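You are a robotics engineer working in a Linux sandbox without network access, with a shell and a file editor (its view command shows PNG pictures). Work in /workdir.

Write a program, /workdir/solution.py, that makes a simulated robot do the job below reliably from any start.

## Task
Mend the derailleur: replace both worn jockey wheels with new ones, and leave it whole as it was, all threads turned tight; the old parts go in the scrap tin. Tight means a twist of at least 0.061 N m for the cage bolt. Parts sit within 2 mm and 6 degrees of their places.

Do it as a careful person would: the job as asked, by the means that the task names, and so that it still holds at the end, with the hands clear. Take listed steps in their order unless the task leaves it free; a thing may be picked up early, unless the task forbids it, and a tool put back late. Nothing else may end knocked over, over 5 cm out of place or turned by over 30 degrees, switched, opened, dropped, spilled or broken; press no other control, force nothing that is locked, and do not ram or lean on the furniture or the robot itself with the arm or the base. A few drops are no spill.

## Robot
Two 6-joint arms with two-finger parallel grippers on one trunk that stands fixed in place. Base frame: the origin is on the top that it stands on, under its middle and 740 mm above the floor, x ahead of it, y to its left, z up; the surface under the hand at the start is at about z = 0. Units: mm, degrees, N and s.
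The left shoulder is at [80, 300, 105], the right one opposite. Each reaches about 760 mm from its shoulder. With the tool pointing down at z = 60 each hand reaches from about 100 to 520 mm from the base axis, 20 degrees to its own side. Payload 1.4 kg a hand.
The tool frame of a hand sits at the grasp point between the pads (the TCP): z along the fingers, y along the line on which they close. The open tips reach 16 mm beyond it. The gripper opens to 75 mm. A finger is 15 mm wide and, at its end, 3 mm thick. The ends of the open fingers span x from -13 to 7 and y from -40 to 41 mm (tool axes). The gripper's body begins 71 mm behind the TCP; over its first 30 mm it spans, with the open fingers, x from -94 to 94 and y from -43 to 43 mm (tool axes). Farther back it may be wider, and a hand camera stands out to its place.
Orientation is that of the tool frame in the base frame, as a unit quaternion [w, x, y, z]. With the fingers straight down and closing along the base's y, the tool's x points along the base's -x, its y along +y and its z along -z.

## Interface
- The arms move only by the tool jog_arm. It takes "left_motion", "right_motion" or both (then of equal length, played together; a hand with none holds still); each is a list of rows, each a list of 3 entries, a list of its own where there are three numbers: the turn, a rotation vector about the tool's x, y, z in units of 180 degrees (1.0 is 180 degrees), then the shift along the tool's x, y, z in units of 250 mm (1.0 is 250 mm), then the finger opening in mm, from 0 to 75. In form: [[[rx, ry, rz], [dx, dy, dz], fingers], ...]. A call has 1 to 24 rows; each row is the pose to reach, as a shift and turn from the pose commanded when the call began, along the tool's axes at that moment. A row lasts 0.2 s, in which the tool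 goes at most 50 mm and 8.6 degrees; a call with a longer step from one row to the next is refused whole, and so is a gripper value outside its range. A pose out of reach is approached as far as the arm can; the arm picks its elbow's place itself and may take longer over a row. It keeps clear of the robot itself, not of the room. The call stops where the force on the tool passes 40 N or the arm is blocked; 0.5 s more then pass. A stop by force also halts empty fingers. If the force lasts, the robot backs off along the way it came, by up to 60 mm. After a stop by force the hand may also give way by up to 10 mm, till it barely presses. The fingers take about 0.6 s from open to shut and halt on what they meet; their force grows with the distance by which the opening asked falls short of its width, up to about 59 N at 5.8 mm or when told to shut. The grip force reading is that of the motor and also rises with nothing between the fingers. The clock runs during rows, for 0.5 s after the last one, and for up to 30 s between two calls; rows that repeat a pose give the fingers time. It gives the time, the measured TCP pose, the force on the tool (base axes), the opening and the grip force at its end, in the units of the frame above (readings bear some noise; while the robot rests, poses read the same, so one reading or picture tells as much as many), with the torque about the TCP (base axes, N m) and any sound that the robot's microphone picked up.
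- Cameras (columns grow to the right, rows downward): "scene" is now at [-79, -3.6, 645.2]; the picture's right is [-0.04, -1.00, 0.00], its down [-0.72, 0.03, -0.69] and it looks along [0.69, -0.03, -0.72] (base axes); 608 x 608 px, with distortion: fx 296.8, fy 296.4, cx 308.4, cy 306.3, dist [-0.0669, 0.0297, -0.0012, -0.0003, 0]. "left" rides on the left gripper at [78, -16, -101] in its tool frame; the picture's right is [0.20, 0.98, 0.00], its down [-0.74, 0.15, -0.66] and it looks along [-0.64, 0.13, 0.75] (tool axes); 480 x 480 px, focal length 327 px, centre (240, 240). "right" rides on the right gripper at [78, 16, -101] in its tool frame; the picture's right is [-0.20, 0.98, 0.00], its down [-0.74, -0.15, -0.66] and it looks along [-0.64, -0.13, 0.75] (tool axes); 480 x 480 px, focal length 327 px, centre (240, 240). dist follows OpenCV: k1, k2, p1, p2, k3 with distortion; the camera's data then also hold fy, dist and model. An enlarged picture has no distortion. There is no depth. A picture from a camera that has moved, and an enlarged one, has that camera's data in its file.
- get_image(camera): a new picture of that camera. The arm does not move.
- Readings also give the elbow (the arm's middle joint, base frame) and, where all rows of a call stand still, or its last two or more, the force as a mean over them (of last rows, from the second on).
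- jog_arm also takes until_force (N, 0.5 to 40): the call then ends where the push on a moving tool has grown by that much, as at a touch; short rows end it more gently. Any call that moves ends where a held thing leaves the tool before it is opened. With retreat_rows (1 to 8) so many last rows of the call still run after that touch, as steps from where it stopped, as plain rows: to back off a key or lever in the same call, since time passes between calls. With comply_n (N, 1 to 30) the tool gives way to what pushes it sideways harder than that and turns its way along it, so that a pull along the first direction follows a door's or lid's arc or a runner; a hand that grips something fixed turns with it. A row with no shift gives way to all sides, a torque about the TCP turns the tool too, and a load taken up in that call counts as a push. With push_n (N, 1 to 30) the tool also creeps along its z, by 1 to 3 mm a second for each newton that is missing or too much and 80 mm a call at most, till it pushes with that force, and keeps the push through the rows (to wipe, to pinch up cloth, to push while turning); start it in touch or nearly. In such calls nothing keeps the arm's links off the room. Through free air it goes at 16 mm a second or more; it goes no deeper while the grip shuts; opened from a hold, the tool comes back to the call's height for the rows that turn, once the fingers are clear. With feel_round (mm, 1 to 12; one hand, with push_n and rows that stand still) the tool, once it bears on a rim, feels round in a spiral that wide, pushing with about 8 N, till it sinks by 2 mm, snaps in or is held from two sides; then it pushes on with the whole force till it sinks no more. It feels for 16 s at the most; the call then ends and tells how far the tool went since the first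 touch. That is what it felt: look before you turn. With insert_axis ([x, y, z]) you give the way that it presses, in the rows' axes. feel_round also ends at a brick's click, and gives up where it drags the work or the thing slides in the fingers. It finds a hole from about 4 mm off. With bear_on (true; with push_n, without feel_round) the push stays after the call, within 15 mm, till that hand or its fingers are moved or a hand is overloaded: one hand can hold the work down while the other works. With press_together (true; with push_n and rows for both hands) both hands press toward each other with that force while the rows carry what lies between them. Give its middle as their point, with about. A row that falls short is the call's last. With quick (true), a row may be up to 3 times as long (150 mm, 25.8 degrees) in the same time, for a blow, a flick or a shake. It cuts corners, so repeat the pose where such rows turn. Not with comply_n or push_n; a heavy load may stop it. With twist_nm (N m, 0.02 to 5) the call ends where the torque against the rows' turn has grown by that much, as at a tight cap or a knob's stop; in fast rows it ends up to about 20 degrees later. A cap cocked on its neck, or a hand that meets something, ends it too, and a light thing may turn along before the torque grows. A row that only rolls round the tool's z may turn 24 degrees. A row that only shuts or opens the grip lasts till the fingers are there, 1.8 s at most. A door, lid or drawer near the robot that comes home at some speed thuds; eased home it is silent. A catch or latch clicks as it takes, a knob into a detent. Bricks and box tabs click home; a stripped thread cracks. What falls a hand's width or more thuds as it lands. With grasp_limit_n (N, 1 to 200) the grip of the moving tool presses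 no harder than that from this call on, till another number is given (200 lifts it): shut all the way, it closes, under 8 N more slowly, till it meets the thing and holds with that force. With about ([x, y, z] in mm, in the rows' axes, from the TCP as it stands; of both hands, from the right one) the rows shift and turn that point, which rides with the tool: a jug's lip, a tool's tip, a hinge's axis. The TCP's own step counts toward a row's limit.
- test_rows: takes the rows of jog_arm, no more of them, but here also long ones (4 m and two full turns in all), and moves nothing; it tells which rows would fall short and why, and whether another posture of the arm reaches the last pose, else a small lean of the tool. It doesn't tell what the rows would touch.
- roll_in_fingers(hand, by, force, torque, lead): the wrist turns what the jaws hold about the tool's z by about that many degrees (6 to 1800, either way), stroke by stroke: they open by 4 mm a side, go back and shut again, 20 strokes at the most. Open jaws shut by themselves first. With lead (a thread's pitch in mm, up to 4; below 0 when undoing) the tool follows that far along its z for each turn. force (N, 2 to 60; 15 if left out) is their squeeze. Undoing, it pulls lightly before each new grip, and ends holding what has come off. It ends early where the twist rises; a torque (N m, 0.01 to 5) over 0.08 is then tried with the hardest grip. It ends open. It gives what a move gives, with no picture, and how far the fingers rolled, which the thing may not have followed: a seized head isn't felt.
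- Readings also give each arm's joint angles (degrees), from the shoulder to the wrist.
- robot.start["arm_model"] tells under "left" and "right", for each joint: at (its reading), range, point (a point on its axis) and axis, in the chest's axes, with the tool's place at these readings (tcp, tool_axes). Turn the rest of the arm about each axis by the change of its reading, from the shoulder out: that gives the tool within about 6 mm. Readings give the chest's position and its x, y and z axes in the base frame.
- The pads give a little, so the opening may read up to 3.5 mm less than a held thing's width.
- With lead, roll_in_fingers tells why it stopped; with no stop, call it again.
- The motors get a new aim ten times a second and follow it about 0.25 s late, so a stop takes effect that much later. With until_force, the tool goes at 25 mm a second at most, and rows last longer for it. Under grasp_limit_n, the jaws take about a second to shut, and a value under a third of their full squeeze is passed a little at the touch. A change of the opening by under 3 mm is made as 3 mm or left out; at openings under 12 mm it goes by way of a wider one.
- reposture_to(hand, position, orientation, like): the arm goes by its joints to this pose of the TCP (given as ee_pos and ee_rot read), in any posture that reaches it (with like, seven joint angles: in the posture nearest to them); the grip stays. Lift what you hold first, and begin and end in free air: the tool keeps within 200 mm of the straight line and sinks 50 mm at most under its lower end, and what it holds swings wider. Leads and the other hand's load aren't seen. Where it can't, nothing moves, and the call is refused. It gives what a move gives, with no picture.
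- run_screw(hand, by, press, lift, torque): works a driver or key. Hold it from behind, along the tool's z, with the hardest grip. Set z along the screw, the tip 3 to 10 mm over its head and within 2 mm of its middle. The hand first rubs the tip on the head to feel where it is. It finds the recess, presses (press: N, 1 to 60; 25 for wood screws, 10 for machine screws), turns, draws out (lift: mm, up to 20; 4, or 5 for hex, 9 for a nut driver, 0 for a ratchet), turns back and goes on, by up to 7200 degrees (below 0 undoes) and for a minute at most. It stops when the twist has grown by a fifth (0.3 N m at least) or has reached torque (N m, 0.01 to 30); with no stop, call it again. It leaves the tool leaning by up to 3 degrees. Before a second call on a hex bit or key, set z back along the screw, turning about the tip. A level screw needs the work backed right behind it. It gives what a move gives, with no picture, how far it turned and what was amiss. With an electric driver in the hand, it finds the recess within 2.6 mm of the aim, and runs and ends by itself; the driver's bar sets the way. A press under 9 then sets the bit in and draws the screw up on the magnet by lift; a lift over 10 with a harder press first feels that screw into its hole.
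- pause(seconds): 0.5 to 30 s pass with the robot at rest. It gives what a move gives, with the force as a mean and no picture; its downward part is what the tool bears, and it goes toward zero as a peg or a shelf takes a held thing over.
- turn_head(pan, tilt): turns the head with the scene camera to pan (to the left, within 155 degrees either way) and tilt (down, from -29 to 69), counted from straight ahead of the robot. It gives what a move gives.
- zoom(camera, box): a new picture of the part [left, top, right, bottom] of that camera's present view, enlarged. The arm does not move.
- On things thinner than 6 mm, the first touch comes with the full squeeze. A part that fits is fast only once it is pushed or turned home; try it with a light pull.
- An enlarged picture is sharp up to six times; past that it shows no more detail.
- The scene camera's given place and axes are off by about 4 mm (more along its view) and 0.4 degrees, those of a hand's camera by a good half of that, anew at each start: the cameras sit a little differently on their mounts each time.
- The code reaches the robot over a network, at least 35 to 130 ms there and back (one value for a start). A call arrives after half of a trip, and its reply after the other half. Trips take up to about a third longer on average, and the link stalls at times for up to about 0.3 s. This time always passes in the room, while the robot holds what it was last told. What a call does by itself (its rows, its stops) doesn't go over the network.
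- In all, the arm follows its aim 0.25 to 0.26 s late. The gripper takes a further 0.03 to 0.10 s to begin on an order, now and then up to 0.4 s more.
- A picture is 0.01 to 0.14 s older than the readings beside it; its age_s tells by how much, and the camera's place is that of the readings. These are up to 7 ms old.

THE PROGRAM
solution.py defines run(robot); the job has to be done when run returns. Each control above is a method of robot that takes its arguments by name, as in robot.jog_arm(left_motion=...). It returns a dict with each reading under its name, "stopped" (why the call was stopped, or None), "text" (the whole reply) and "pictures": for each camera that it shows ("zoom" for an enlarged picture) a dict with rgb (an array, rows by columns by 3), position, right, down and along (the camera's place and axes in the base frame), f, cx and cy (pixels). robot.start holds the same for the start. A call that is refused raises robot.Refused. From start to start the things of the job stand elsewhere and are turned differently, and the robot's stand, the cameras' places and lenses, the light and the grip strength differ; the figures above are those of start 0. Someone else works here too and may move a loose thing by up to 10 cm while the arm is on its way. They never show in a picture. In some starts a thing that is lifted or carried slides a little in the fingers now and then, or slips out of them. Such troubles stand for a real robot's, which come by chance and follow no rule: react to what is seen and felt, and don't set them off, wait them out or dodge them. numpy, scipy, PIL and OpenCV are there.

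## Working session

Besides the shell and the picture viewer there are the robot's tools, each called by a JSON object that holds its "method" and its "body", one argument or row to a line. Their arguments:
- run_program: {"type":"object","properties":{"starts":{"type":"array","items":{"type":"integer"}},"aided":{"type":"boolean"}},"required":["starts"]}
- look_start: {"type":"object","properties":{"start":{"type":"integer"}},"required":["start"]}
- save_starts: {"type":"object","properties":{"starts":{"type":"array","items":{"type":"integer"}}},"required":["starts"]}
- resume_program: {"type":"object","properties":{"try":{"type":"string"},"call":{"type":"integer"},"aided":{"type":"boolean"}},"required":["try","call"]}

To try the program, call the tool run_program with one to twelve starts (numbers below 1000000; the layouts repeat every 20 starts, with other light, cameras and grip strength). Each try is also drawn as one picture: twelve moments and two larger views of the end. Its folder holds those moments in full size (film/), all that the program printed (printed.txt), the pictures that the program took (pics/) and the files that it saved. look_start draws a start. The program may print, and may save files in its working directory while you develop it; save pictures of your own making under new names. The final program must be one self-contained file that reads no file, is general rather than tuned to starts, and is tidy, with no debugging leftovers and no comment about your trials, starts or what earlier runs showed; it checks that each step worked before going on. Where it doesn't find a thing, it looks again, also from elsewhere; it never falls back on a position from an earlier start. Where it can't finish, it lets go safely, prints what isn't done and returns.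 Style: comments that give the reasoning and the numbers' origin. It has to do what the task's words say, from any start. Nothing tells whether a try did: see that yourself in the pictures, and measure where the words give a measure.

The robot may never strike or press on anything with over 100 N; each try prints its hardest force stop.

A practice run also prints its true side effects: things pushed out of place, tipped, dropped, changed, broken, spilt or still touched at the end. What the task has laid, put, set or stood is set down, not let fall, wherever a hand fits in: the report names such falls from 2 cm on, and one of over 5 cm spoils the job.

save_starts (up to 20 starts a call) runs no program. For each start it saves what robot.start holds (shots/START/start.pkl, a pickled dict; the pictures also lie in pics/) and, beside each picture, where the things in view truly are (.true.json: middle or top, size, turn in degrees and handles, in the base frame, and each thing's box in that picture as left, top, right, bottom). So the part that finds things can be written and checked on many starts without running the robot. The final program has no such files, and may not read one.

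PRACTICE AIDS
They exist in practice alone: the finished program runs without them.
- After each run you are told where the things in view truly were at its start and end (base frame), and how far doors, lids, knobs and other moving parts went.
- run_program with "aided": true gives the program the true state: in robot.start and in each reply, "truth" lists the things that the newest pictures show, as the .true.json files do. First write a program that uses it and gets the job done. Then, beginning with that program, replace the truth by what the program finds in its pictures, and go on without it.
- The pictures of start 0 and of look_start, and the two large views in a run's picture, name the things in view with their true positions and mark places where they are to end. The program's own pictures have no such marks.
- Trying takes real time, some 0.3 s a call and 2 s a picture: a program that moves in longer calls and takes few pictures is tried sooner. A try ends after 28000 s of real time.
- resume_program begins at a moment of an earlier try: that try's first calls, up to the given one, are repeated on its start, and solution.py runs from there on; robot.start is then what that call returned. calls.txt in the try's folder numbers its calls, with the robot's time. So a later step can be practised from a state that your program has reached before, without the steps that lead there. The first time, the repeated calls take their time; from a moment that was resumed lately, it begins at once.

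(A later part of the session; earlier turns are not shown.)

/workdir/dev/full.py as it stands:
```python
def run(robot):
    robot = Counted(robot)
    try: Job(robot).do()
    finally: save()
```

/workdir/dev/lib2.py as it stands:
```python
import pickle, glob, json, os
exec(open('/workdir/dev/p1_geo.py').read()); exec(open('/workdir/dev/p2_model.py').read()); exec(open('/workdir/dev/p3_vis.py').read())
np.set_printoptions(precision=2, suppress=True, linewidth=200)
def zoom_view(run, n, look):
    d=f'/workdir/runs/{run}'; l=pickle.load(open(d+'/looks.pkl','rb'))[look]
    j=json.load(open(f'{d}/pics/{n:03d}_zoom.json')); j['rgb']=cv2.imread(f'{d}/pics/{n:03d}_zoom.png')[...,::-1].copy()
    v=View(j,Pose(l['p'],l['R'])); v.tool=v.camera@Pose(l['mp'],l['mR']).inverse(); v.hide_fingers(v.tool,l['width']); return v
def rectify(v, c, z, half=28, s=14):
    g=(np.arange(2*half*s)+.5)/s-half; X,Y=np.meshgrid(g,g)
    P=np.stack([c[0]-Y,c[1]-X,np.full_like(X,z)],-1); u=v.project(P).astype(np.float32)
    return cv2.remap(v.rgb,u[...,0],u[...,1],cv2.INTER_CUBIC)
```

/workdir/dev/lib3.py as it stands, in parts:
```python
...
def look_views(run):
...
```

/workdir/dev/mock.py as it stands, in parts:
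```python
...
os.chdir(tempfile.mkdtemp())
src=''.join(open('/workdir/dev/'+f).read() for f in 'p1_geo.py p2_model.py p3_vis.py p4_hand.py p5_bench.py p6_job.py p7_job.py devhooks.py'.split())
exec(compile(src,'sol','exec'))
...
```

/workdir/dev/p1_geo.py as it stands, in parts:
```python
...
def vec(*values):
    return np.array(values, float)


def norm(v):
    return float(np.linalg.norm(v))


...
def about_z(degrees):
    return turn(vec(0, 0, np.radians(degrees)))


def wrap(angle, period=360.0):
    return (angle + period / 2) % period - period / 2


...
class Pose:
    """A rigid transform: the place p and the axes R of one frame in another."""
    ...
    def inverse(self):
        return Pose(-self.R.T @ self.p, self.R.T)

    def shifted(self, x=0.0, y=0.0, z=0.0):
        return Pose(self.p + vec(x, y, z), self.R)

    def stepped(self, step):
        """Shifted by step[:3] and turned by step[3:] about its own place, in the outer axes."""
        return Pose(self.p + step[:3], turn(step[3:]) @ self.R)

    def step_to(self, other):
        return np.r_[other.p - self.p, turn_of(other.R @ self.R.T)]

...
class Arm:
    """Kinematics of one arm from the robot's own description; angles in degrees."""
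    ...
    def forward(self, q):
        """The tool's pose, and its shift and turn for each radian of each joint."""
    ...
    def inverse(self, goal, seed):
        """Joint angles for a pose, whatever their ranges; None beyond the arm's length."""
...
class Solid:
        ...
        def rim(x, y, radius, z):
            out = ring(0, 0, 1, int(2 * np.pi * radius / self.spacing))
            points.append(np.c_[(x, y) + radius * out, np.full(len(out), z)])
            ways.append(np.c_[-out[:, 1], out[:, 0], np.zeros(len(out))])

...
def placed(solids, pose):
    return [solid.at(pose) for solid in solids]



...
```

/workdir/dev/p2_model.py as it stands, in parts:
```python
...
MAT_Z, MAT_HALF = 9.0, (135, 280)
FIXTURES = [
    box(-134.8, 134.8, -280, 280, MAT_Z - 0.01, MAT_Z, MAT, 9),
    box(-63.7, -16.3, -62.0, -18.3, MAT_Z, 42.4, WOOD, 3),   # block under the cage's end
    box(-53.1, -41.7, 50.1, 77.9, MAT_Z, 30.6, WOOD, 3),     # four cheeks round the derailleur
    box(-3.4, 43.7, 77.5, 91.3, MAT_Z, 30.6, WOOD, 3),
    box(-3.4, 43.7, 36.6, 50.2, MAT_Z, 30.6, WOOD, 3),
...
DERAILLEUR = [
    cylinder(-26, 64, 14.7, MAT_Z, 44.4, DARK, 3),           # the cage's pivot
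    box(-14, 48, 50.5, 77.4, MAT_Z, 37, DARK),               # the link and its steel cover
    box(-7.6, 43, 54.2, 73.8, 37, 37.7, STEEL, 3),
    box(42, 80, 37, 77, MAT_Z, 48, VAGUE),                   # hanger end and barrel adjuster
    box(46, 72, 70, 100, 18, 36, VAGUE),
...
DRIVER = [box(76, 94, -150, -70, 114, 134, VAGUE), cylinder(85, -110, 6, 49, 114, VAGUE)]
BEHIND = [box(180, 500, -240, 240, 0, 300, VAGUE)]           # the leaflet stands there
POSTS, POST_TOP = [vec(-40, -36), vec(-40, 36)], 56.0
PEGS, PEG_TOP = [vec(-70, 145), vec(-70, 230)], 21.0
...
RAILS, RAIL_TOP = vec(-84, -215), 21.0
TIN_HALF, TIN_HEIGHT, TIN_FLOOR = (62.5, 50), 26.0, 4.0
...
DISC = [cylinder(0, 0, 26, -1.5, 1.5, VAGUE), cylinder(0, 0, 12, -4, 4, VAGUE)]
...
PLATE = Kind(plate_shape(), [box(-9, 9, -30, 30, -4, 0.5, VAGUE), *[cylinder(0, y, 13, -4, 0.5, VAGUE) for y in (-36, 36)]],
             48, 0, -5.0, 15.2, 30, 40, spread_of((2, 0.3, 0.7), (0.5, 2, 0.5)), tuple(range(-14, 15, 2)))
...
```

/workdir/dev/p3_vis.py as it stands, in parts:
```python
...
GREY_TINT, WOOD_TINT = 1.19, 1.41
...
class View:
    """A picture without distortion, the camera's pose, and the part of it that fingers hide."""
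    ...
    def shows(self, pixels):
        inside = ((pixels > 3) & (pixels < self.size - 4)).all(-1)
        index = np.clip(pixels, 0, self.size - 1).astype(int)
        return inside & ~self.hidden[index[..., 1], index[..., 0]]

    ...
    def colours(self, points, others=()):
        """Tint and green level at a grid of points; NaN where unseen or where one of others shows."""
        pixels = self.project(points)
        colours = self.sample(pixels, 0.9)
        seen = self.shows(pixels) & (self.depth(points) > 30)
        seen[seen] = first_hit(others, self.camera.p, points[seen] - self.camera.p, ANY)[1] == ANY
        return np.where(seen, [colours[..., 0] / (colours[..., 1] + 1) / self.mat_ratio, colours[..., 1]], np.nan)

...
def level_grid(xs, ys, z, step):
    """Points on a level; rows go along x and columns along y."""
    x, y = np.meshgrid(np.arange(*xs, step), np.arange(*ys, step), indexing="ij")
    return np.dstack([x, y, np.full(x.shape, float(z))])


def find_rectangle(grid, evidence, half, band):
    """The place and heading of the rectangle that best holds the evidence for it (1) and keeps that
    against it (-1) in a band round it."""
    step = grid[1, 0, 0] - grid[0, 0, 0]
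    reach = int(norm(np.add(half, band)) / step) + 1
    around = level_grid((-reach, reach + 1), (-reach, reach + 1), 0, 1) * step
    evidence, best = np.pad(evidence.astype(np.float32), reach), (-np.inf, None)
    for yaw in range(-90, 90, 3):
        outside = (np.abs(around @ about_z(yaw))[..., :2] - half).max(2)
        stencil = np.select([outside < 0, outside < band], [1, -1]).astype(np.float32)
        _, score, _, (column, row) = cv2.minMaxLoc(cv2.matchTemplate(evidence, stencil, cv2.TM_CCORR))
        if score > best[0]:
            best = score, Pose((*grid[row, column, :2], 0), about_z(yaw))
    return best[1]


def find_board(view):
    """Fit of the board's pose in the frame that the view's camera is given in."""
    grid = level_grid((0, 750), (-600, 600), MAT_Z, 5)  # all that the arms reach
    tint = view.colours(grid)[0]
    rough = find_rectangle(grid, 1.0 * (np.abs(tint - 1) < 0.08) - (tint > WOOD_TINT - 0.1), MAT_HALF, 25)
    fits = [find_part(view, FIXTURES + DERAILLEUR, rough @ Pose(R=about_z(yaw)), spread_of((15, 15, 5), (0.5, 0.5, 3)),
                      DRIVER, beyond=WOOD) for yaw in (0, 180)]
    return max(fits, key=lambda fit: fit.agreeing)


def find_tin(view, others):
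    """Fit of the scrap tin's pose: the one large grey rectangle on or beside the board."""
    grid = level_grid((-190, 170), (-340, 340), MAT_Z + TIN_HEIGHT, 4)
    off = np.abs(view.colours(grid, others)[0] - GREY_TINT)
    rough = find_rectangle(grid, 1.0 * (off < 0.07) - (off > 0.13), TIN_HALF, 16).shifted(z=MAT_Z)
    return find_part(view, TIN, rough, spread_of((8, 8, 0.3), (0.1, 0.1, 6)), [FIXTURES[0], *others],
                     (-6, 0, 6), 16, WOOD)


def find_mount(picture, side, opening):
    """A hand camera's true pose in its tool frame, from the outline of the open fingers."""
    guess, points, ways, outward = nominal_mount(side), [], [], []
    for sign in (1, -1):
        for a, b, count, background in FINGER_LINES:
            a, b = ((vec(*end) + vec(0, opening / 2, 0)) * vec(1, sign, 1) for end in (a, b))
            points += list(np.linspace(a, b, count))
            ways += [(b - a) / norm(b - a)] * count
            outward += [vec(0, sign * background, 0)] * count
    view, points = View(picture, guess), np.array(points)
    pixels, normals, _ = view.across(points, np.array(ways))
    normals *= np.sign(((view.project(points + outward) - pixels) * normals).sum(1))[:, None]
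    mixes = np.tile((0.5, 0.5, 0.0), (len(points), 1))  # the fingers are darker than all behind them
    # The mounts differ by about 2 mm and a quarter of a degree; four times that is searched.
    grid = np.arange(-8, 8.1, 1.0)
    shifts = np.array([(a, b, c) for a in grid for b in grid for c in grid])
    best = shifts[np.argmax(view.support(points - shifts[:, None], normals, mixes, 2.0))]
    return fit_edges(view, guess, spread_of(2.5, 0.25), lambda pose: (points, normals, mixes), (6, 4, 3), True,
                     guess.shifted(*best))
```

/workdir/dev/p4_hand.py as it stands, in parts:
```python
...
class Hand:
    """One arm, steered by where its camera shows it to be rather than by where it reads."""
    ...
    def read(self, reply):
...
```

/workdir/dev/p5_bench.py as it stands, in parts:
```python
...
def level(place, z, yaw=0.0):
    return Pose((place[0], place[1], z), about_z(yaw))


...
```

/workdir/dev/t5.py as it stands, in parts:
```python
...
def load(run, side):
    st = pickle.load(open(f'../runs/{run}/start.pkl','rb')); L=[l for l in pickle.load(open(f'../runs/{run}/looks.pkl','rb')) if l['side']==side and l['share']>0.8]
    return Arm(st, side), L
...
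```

View /workdir/pics/m.png

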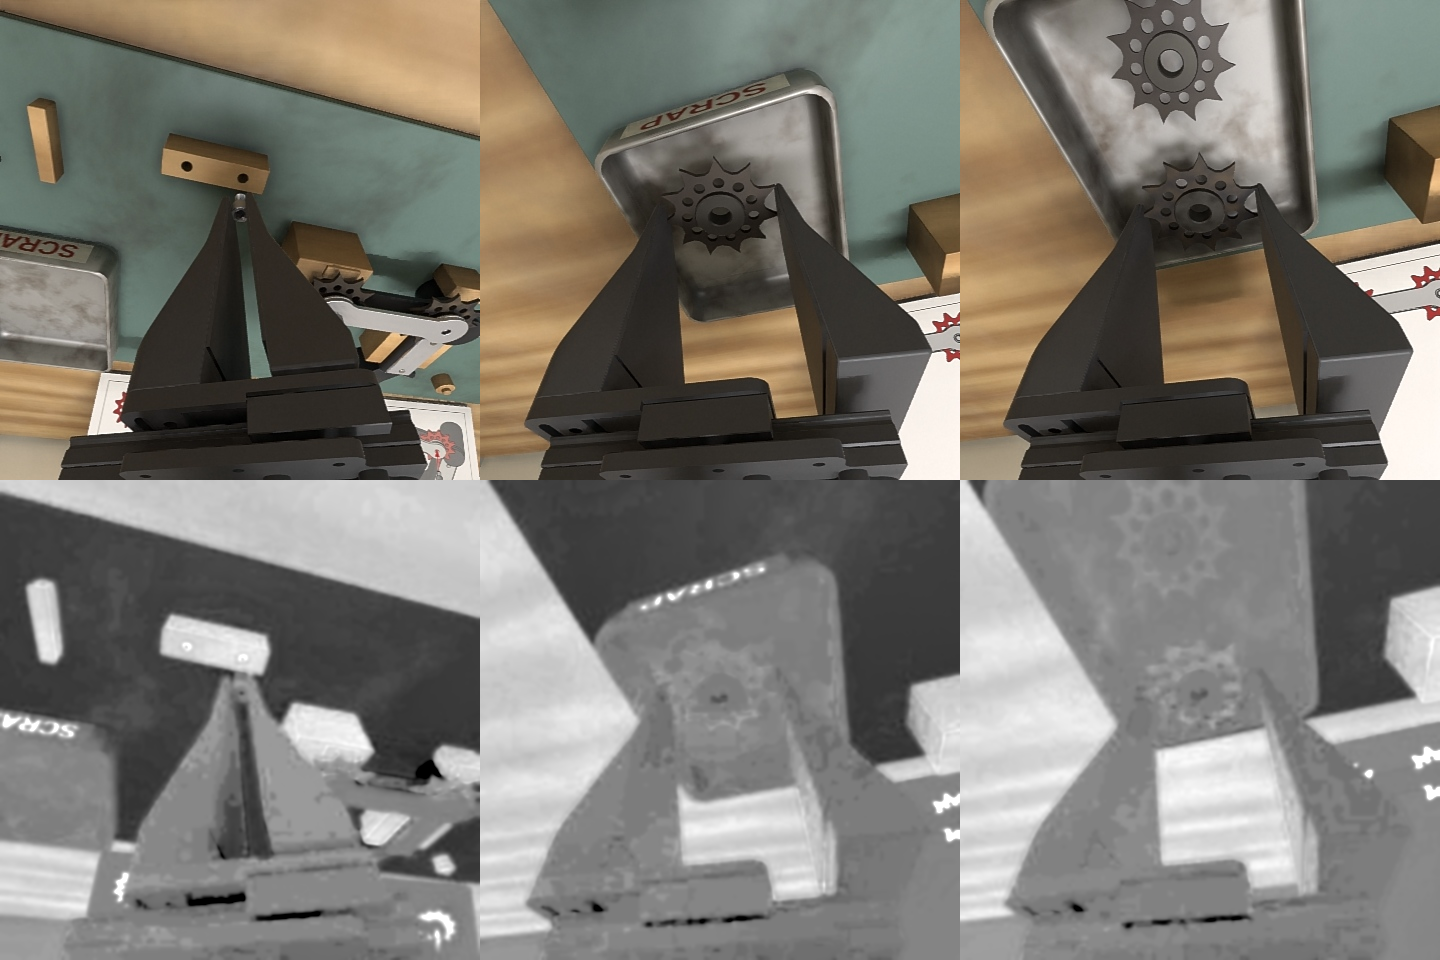

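```bash
cd /workdir/dev; python3 - <<'EOF'
s=open('p3_vis.py').read()
a=s.index('def find_rectangle'); b=s.index('def find_board')
s=s[:a]+'''def find_rectangle(grid, evidence, half, band, guess=None):
    """The pose of the rectangle that best holds the evidence for it (1) and keeps that against it (-1)
    in a band round it, and its score in square mm.  A guess is kept as far as the evidence leaves it open."""
    step = grid[1, 0, 0] - grid[0, 0, 0]
    reach = int(norm(np.add(half, band)) / step) + 1
    around = level_grid((-reach, reach + 1), (-reach, reach + 1), 0, 1) * step
    evidence, best = np.pad(evidence.astype(np.float32), reach), (-np.inf, None)
    for yaw in guess.yaw + np.arange(-4, 5, 2) if guess else range(-90, 90, 2):
        outside = (np.abs(around @ about_z(yaw))[..., :2] - half).max(2)
        stencil = np.clip(-2 * outside / step, -1, 1) * (outside < band)
        scores = cv2.matchTemplate(evidence, stencil.astype(np.float32), cv2.TM_CCORR) * step ** 2
        if guess:  # a mm of straying must gain what it would along 15 mm of outline
            scores = scores - 30 * (np.linalg.norm(grid[..., :2] - guess.p[:2], axis=2) + abs(yaw - guess.yaw))
        index = np.unravel_index(scores.argmax(), scores.shape)
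        if scores[index] > best[0]:
            best = scores[index], Pose((*grid[index][:2], 0), about_z(yaw))
    return best[::-1]


'''+s[b:]
s=s.replace("MAT_HALF, 25)\n","MAT_HALF, 25)[0]\n")
a=s.index('def find_tin'); b=s.index('def find_mount')
s=s[:a]+'''def find_tin(view, others, guess=None):
    """The scrap tin is the one large grey thing on the board: its pose, and how much of it shows.
    A place counts for it where it looks grey both at the height of its foot and of its rim."""
    evidence = 1.0
    for z in (MAT_Z + 2, MAT_Z + TIN_HEIGHT):
        grid = level_grid((-180, 160), (-330, 330), z, 2.5)
        off = np.abs(view.colours(grid, others)[0] - GREY_TINT)
        evidence = np.minimum(evidence, np.nan_to_num(np.clip((0.1 - off) / 0.03, -1, 1)))
    pose, score = find_rectangle(grid, evidence, TIN_HALF, 16, guess)
    return pose.shifted(z=MAT_Z), score / (4 * np.prod(TIN_HALF))


'''+s[b:]
open('p3_vis.py','w').write(s)
EOF
cat > t28.py <<'EOF'
exec(open('/workdir/dev/lib3.py').read())
exec(open('/workdir/dev/p5_bench.py').read())
import time
others = FIXTURES[1:] + DERAILLEUR + DRIVER + BEHIND + placed(PLATE.hull, level((-40,0),58)) + [s for p in POSTS for s in placed(DISC, level(p,50))]+ [s for p in PEGS for s in placed(DISC, level(p,25))]
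for s,rgb,f,c,p,R,t,y in pickle.load(open('scenes.pkl','rb')):
    v=View(dict(rgb=rgb,f=f,cx=c[0]+.5,cy=c[1]+.5),Pose(p,R)); t0=time.time()
    pose,sc=find_tin(v,others); print(s,np.round(pose.p[:2]-t),round(wrap(pose.yaw-y,180)),round(sc,2),round(time.time()-t0,1),end=' | ')
print()
for run,t,ids in (('029_start12',(45,-215,0),(14,29,36,40,41,44,45,47)),('029_start0',(45,-215,0),(15,24,29,33,34,37,38)),('029_start6',(45,-215,0),(14,31,36)),('029_start14',(-25,-134,-3),(0,1,2,4))):
    V=look_views(run)
    for i in ids:
        v=V[i]; out=[]; o=others+(placed(DISC,level(v.tool.p,v.tool.p[2]-11.5)) if i in (40,44,33,37) else [])+ placed(PLATE.hull, level(RAILS,24))
        for d in ((4,3),(-15,0),(0,25),(-60,50)):
            pose,sc=find_tin(v,o,level((t[0]+d[0],t[1]+d[1]),MAT_Z,t[2]))
            out.append('%5.1f %5.1f %4.1f %5.2f'%(*(pose.p[:2]-t[:2]),pose.yaw-t[2],sc))
        print(run,i,' | '.join(out))
EOF
time python3 t28.py
```

```text
0 [ 5. -2.] 0 1.46 1.0 | 1 [ 5. -2.] 0 1.53 0.9 | 2 [ 5. -2.] 0 1.48 0.9 | 3 [ 5. -2.] 2 1.52 0.9 | 4 [ 5. -2.] 0 1.53 0.9 | 5 [ 5. -2.] 0 1.5 1.1 | 6 [ 2. -2.] 0 1.49 0.9 | 7 [ 5. -2.] 0 1.5 0.9 | 8 [ 5. -2.] 2 1.54 1.7 | 9 [ 5. -2.] 0 1.51 1.0 | 10 [ 5. -2.] 0 1.53 0.9 | 11 [ 5. -2.] 0 1.52 0.9 | 12 [2. 0.] 0 1.3 0.9 | 13 [ 5. -0.] 1 1.34 0.9 | 14 [ 2. -1.] -1 1.38 1.0 | 15 [ 5. -2.] 0 1.46 0.9 | 16 [ 5. -2.] 0 1.47 1.2 | 17 [ 2. -2.] 0 1.53 1.0 | 18 [ 8. -2.] 0 1.51 1.0 | 19 [ 5. -2.] 0 1.53 0.9 | 029_start12 [ 2. -5.] 2 1.16 1.0 | 029_start12 [ 2. -5.] 2 1.14 1.1 | 029_start12 [ 2. -5.] 2 1.15 1.0 | 029_start14 [ 2. -1.] -3 1.34 1.1 | 029_start6 [ 2. -2.] 0 1.48 1.2 | 029_start0 [2. 0.] 0 1.47 0.9 | 
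029_start12 14   0.0  -2.5 -0.0  0.82 |   0.0  -2.5 -0.0  0.80 |   0.0  -2.5 -0.0  0.78 |   0.0  -2.5 -0.0  0.65
029_start12 29   0.0   0.0 -0.0  0.85 |   0.0   0.0 -0.0  0.83 |   0.0   0.0 -0.0  0.81 |   0.0   0.0 -0.0  0.68
029_start12 36   0.0   0.0 -0.0  0.62 |   0.0   0.0 -0.0  0.59 |   0.0   0.0 -0.0  0.57 |   0.0   0.0 -0.0  0.44
029_start12 40  -2.5   0.0 -0.0  0.80 |  -2.5   0.0 -0.0  0.78 |  -2.5   0.0 -0.0  0.75 |  -2.5   0.0 -0.0  0.63
029_start12 41  -2.5   0.0 -0.0  0.97 |  -2.5   0.0 -0.0  0.96 |  -2.5   0.0 -0.0  0.93 |  -2.5   0.0 -0.0  0.81
029_start12 44   2.5   0.0 -0.0  0.83 |   0.0   0.0 -0.0  0.80 |   2.5   0.0 -0.0  0.78 |   0.0   0.0 -0.0  0.65
029_start12 45   0.0   0.0 -0.0  0.92 |   0.0   0.0 -0.0  0.89 |   0.0   0.0 -0.0  0.87 |   0.0   0.0 -0.0  0.74
029_start12 47   5.0   2.5 -0.0 -0.00 | -15.0   0.0 -0.0 -0.00 |   0.0  25.0 -0.0  0.00 | -60.0  50.0 -0.0  0.00
029_start0 15   2.5   0.0 -0.0  0.43 |   0.0   0.0 -0.0  0.40 |   0.0   0.0 -0.0  0.38 |   0.0   0.0 -0.0  0.25
029_start0 24   0.0   0.0 -0.0  0.82 |   0.0   0.0 -0.0  0.80 |   0.0   0.0 -0.0  0.78 |   0.0   0.0 -0.0  0.65
029_start0 29   0.0   2.5 -0.0  0.58 |   0.0   2.5 -0.0  0.56 |   0.0   2.5 -0.0  0.54 |   0.0   2.5 -0.0  0.41
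029_start0 33  -2.5   2.5  2.0  0.82 |  -2.5   2.5  2.0  0.81 |  -2.5   2.5  2.0  0.79 |  -2.5   2.5  2.0  0.66
029_start0 34  -2.5   0.0 -0.0  1.06 |  -2.5   0.0 -0.0  1.05 |  -2.5   0.0 -0.0  1.02 |  -2.5   0.0 -0.0  0.89
029_start0 37   2.5  -2.5 -0.0  0.78 |   0.0  -2.5 -0.0  0.76 |   2.5  -2.5 -0.0  0.73 |   0.0  -2.5 -0.0  0.60
029_start0 38   0.0  -2.5 -0.0  0.91 |   0.0  -2.5 -0.0  0.89 |   0.0  -2.5 -0.0  0.86 |   0.0  -2.5 -0.0  0.73
029_start6 14   5.0   2.5 -0.0  0.12 |   0.0   2.5 -4.0  0.09 |   0.0  10.0 -4.0  0.08 | -77.5  30.0 -0.0  0.15
029_start6 31   2.5  -5.0 -0.0  0.31 |   0.0  -5.0 -0.0  0.29 |   2.5  -5.0 -0.0  0.26 |   0.0  -5.0 -0.0  0.13
029_start6 36   0.0   0.0 -0.0  0.60 |   0.0   0.0 -0.0  0.58 |   0.0   0.0 -0.0  0.55 |   0.0   0.0 -0.0  0.43
029_start14 0   0.0  -1.0 -0.0  0.47 |   0.0  -6.0 -0.0  0.45 |   0.0   1.5 -2.0  0.42 |   0.0  -1.0 -0.0  0.30
029_start14 1 -12.5  -1.0  4.0  0.60 | -12.5  -1.0  4.0  0.63 | -12.5  -1.0  4.0  0.57 | -12.5  -1.0  4.0  0.47
029_start14 2   0.0   1.5 -0.0  1.12 |   0.0   1.5 -0.0  1.09 |   0.0   1.5 -0.0  1.07 |   0.0   1.5 -0.0  0.94
029_start14 4   0.0   1.5 -0.0  0.86 |  -2.5  -1.0 -0.0  0.84 |  -2.5   1.5 -0.0  0.81 |  -2.5   1.5 -0.0  0.69
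real	0m47.254s
user	1m3.603s
sys	0m3.595s
```

```bash
cd /workdir/dev; cat > t29.py <<'EOF'
exec(open('/workdir/dev/lib3.py').read())
import sys
from scipy.optimize import least_squares
st=pickle.load(open('/workdir/shots/0/start.pkl','rb'))
for run,side,tmax in (('029_start12','right',9999),('029_start0','right',440),('029_start6','left',570),('029_start6','right',570)):
    L=[l for l in pickle.load(open(f'/workdir/runs/{run}/looks.pkl','rb')) if l['side']==side and l['n']>=100 and l['share']>.6 and l['t']<tmax]
    arm=Arm(st,side); mount=Pose(L[0]['mp'],L[0]['mR']); board=Pose(L[0]['bp'],L[0]['bR']); tip=mount.inverse()(vec(0,0,15))
    def res(x,mask,raw=False):
        out=[]
        for l in L:
            cam=board.stepped(x[6:12]).inverse()@arm.forward(l['q']+x[:6]-x[18:24]*mask*l['heading'])[0]@Pose().stepped(x[12:18])@mount; c=Pose(l['p'],l['R'])
            out.append(np.r_[c(tip)-cam(tip),np.degrees(cam.step_to(c)[3:])*3])
        out=np.array(out)
        return out if raw else np.r_[out.ravel(),x[:6]/6,x[6:9]/20,np.degrees(x[9:12])/2,x[12:15],np.degrees(x[15:18])*3,x[18:]]
    for mask in (np.zeros(6),np.eye(6)[0],np.ones(6)):
        x=least_squares(res,np.zeros(24),args=(mask,)).x; r=res(x,mask,True)
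        print(run,side,len(L),'play',x[18:]+Hand.PLAY,'rms',np.sqrt((r**2).mean(0)))
EOF
time python3 t29.py
```

```text
029_start12 right 85 play [0.14 0.02 0.01 0.04 0.03 0.06] rms [0.61 0.82 0.4  0.32 0.35 0.69]
029_start12 right 85 play [-0.04  0.02  0.01  0.04  0.03  0.06] rms [0.33 0.47 0.4  0.32 0.35 0.41]
029_start12 right 85 play [-0.04 -0.02  0.01  0.01  0.   -0.02] rms [0.32 0.44 0.37 0.31 0.35 0.35]
029_start0 right 28 play [0.14 0.02 0.01 0.04 0.03 0.06] rms [0.62 0.64 0.19 0.16 0.24 0.74]
029_start0 right 28 play [-0.03  0.02  0.01  0.04  0.03  0.06] rms [0.47 0.52 0.19 0.15 0.24 0.47]
029_start0 right 28 play [-0.02  0.02 -0.04 -0.02 -0.01  0.  ] rms [0.43 0.48 0.21 0.16 0.2  0.45]
029_start6 left 27 play [0.14 0.02 0.01 0.04 0.03 0.06] rms [0.84 0.67 0.52 0.55 0.43 0.63]
029_start6 left 27 play [-0.05  0.02  0.01  0.04  0.03  0.06] rms [0.62 0.44 0.48 0.47 0.4  0.29]
029_start6 left 27 play [-0.04 -0.01  0.01  0.03 -0.02  0.03] rms [0.6  0.41 0.45 0.44 0.45 0.28]
029_start6 right 8 play [0.14 0.02 0.01 0.04 0.03 0.06] rms [0.61 0.29 0.3  0.17 0.21 0.47]
029_start6 right 8 play [-0.    0.02  0.01  0.04  0.03  0.06] rms [0.25 0.23 0.3  0.16 0.23 0.1 ]
029_start6 right 8 play [-0.01  0.01  0.04  0.07 -0.02  0.04] rms [0.18 0.18 0.29 0.12 0.28 0.09]
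real	0m31.834s
user	0m33.721s
sys	0m0.144s
```

```bash
cd /workdir/dev; for r in 020 021 024 026 027 028; do echo $r $(grep -o "PLAY = vec([^)]*)" ../runs/${r}_start0/solution.py) $(python3 -c "
import pickle; print(len(pickle.load(open('../runs/${r}_start0/looks.pkl','rb'))))"); done; sed -i "s/^for run,side,tmax in .*/for run,side,tmax in [(r,'right',9999) for r in sys.argv[1:]]:/; s/for mask in (np.zeros(6),np.eye(6)\[0\],np.ones(6))/for mask in (np.zeros(6),np.ones(6))/" t29.py; python3 t29.py 024_start0 026_start0 027_start0 028_start0 2>&1 | tail -12
```

```text
020 PLAY = vec(0.14, 0.02, 0.01, 0.04, 0.03, 0.06) 0
021 PLAY = vec(0.14, 0.02, 0.01, 0.04, 0.03, 0.06) 0
024 PLAY = vec(0.14, 0.02, 0.01, 0.04, 0.03, 0.06) 27
026 PLAY = vec(0.14, 0.02, 0.01, 0.04, 0.03, 0.06)
027 PLAY = vec(0.14, 0.02, 0.01, 0.04, 0.03, 0.06)
028 PLAY = vec(0.14, 0.02, 0.01, 0.04, 0.03, 0.06)
024_start0 right 27 play [0.14 0.02 0.01 0.04 0.03 0.06] rms [0.79 0.7  0.33 0.25 0.27 0.51]
024_start0 right 27 play [ 0.03  0.02 -0.01  0.03  0.07  0.05] rms [0.64 0.56 0.36 0.26 0.25 0.4 ]
Traceback (most recent call last):
  File "/workdir/dev/t29.py", line 6, in <module>
    L=[l for l in pickle.load(open(f'/workdir/runs/{run}/looks.pkl','rb')) if l['side']==side and l['n']>=100 and l['share']>.6 and l['t']<tmax]
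                              ~~~~^^^^^^^^^^^^^^^^^^^^^^^^^^^^^^^^^^^^^^^
FileNotFoundError: [Errno 2] No such file or directory: '/workdir/runs/026_start0/looks.pkl'Traceback (most recent call last):
  File "<string>", line 2, in <module>
    import pickle; print(len(pickle.load(open('../runs/026_start0/looks.pkl','rb'))))
                                         ~~~~^^^^^^^^^^^^^^^^^^^^^^^^^^^^^^^^^^^^^
FileNotFoundError: [Errno 2] No such file or directory: '../runs/026_start0/looks.pkl'
Traceback (most recent call last):
  File "<string>", line 2, in <module>
    import pickle; print(len(pickle.load(open('../runs/027_start0/looks.pkl','rb'))))
                                         ~~~~^^^^^^^^^^^^^^^^^^^^^^^^^^^^^^^^^^^^^
FileNotFoundError: [Errno 2] No such file or directory: '../runs/027_start0/looks.pkl'
Traceback (most recent call last):
  File "<string>", line 2, in <module>
    import pickle; print(len(pickle.load(open('../runs/028_start0/looks.pkl','rb'))))
                                         ~~~~^^^^^^^^^^^^^^^^^^^^^^^^^^^^^^^^^^^^^
FileNotFoundError: [Errno 2] No such file or directory: '../runs/028_start0/looks.pkl'
```

```bash
cd /workdir/dev; cat > t30.py <<'EOF'
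exec(open('/workdir/dev/lib3.py').read())
st=pickle.load(open('/workdir/shots/0/start.pkl','rb')); arms={s:Arm(st,s) for s in ('left','right')}
S=pickle.load(open('/workdir/runs/029_start12/sends.pkl','rb')); a=arms['right']; print(a.range.T)
for s in S:
    if 672<s['t']<690:
        f=lambda q:(a.forward(q)[0](vec(0,0,15)),round(a.forward(q)[0].tilt,1))
        print(s['t'],'q1',s['q1'],f(s['q1']),'cmd',s['cs'][-1],f(s['cs'][-1]),s['w'],s['F'])
for run in ('029_start12','029_start0','029_start6','029_start14'):
    S=pickle.load(open(f'/workdir/runs/{run}/sends.pkl','rb'))
    for side in arms:
        out=[];sd=[]
        for j in range(6):
            v=[(s['cs'][-2][j]-s['q1'][j])*np.sign(s['cs'][-2][j]-s['cs'][-1][j])-Hand.PLAY[j] for s in S if s['side']==side and len(s['cs'])>4 and not s['opt'] and abs(s['q1'][j]-s['q0'][j])>.8 and abs(s['cs'][-2][j]-s['cs'][-1][j])>.05 and abs(s['F'][2])<3]
            out.append(np.median(v) if v else 0); sd.append(1.48*np.median(np.abs(v-out[-1])) if v else 0)
        print(run,side,np.array(out),np.array(sd))
    print(' grip',sorted({round(float(l.split('grip ')[1].split()[0])) for l in open(f'/workdir/runs/{run}/dev.txt') if l.startswith('stroke')}))
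EOF
python3 t30.py
```

```text
[[-148.  -88.    2.  -88.    2. -118.]
 [ 173.  118.  175.   88.  178.  118.]]
672.2 q1 [60.69 60.01 30.27 83.53 88.22 49.15] (array([267.19, 148.82,  40.16]), 6.5) cmd [60.76 60.3  30.37 86.22 88.29 49.09] (array([260.65, 137.85,  37.68]), 3.6) 62.4 [ 0.3  2.2 -0.1]
673.6 q1 [60.72 60.27 30.18 84.02 88.27 49.17] (array([266.01, 146.96,  38.34]), 5.8) cmd [60.69 60.01 30.27 86.3  88.22 49.15] (array([261.14, 138.04,  40.51]), 3.9) 62.4 [1.1 2.9 1.2]
675.9 q1 [60.86 59.29 34.75 82.86 88.47 49.16] (array([260.61, 138.49,  27.04]), 3.5) cmd [60.89 58.96 35.29 82.56 88.57 49.03] (array([260.59, 138.12,  27.36]), 3.5) 62.4 [-3.5 -4.6 -1.5]
677.8 q1 [60.86 59.16 34.97 82.61 88.49 49.16] (array([260.94, 138.83,  27.14]), 3.6) cmd [60.89 59.   35.23 82.6  88.57 49.03] (array([260.58, 138.1 ,  27.26]), 3.5) 46.2 [2.2 5.  2.6]
681.2 q1 [60.84 61.89 27.66 83.71 88.52 49.29] (array([269.66, 154.16,  35.46]), 6.9) cmd [60.94 60.42 29.47 86.61 88.54 49.2 ] (array([260.52, 139.27,  40.3 ]), 3.8) 46.2 [-2.5 -3.4 -2.6]
683.9 q1 [60.65 57.85 22.72 83.15 88.27 49.12] (array([280.49, 171.44,  92.86]), 16.4) cmd [60.66 57.28 24.92 86.48 88.14 49.13] (array([269.88, 153.72,  85.67]), 11.5) 46.2 [0.8 0.5 0.4]
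687.9 q1 [46.32 20.26 87.12 69.87 89.06 -4.81] (array([289.43, -60.53,  79.68]), 2.9) cmd [46.11 20.31 86.93 69.53 88.81 -5.23] (array([291.69, -59.29,  79.99]), 3.5) 46.2 [-1.6 -3.2 -2. ]
689.9 q1 [46.12 20.55 89.75 66.52 89.01 -5.26] (array([291.84, -59.94,  66.2 ]), 3.3) cmd [46.13 20.64 89.93 66.18 88.83 -5.19] (array([291.74, -59.04,  64.88]), 3.5) 46.2 [-3.4 -2.7 -2.2]
029_start12 left [0.36 0.59 0.2  0.29 0.   0.13] [0.08 0.13 0.39 0.4  0.   0.36]
029_start12 right [0.46 0.48 0.45 0.39 0.03 0.42] [0.16 0.22 0.22 0.18 0.02 0.2 ]
 grip [54, 55]
029_start0 left [0.37 0.47 0.41 0.36 0.03 0.41] [0.08 0.17 0.28 0.12 0.09 0.14]
029_start0 right [0.4  0.41 0.47 0.51 0.17 0.38] [0.15 0.31 0.28 0.24 0.06 0.23]
 grip [58, 59, 60]
029_start6 left [0.44 0.53 0.41 0.4  0.24 0.49] [0.18 0.13 0.34 0.29 0.   0.16]
029_start6 right [0.35 0.52 0.39 0.38 0.21 0.4 ] [0.13 0.15 0.34 0.29 0.   0.27]
 grip [52, 53]
029_start14 left [0.42 0.55 0.35 0.26 0.19 0.4 ] [0.19 0.09 0.1  0.03 0.   0.05]
029_start14 right [0.33 0.31 0.48 0.27 0.12 0.27] [0.17 0.18 0.15 0.09 0.   0.18]
 grip []
```

```bash
cd /workdir; ls; ls dev; wc -l dev/p*.py dev/devhooks.py dev/full.py; cat dev/build.sh; ls runs | tail -20
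```

```text
__pycache__
dev
pics
runs
shots
solution.py
start0
ba.pkl
ba.py
bp.py
build.sh
devhooks.py
e1.py
e10.py
e10a.py
e11.py
e12.py
e12a.py
e13.py
e14.py
e15.py
e16.py
e17.py
e18.py
e19.py
e2.py
e20.py
e3.py
e4.py
e5.py
e5b.py
e6.py
e7.py
e8.py
e9.py
fing.pkl
fing.py
full.py
kin.py
lg.sh
lib0.py
lib1.py
lib2.py
lib3.py
mock.py
mont.py
p1_geo.py
p2_model.py
p3_vis.py
p4_hand.py
p4_old.txt
p5_bench.py
p6_job.py
p6_old.txt
p7_job.py
scenes.pkl
sends.py
t0.py
t1.pkl
t1.py
t10.py
t11.py
t12.py
t13.py
t14.py
t15.py
t16.py
t17.py
t18.py
t19.py
t2.py
t20.py
t21.py
t22.py
t23.py
t24.py
t25.py
t26.py
t27.py
t28.py
t29.py
t3.pkl
t3.py
t30.py
t4.py
t5.py
t6.py
t7.py
t8.py
t9.py
vis0.py
  236 dev/p1_geo.py
  134 dev/p2_model.py
  291 dev/p3_vis.py
  370 dev/p4_hand.py
   86 dev/p5_bench.py
  293 dev/p6_job.py
  267 dev/p7_job.py
   84 dev/devhooks.py
    4 dev/full.py
 1765 total
#!/bin/bash
cd /workdir/dev; cat p1_geo.py p2_model.py p3_vis.py p4_hand.py p5_bench.py p6_job.py p7_job.py devhooks.py "$@" > ../solution.py; python3 -m py_compile ../solution.py
017_start0
018_start0
019_start0
020_start0
021_start0
022_start0
022_start1
022_start2
023_start0
024_start0
025_start0
026_start0
027_start0
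028_start0
029_start0
029_start12
029_start14
029_start6
030_start12
031_start12
```

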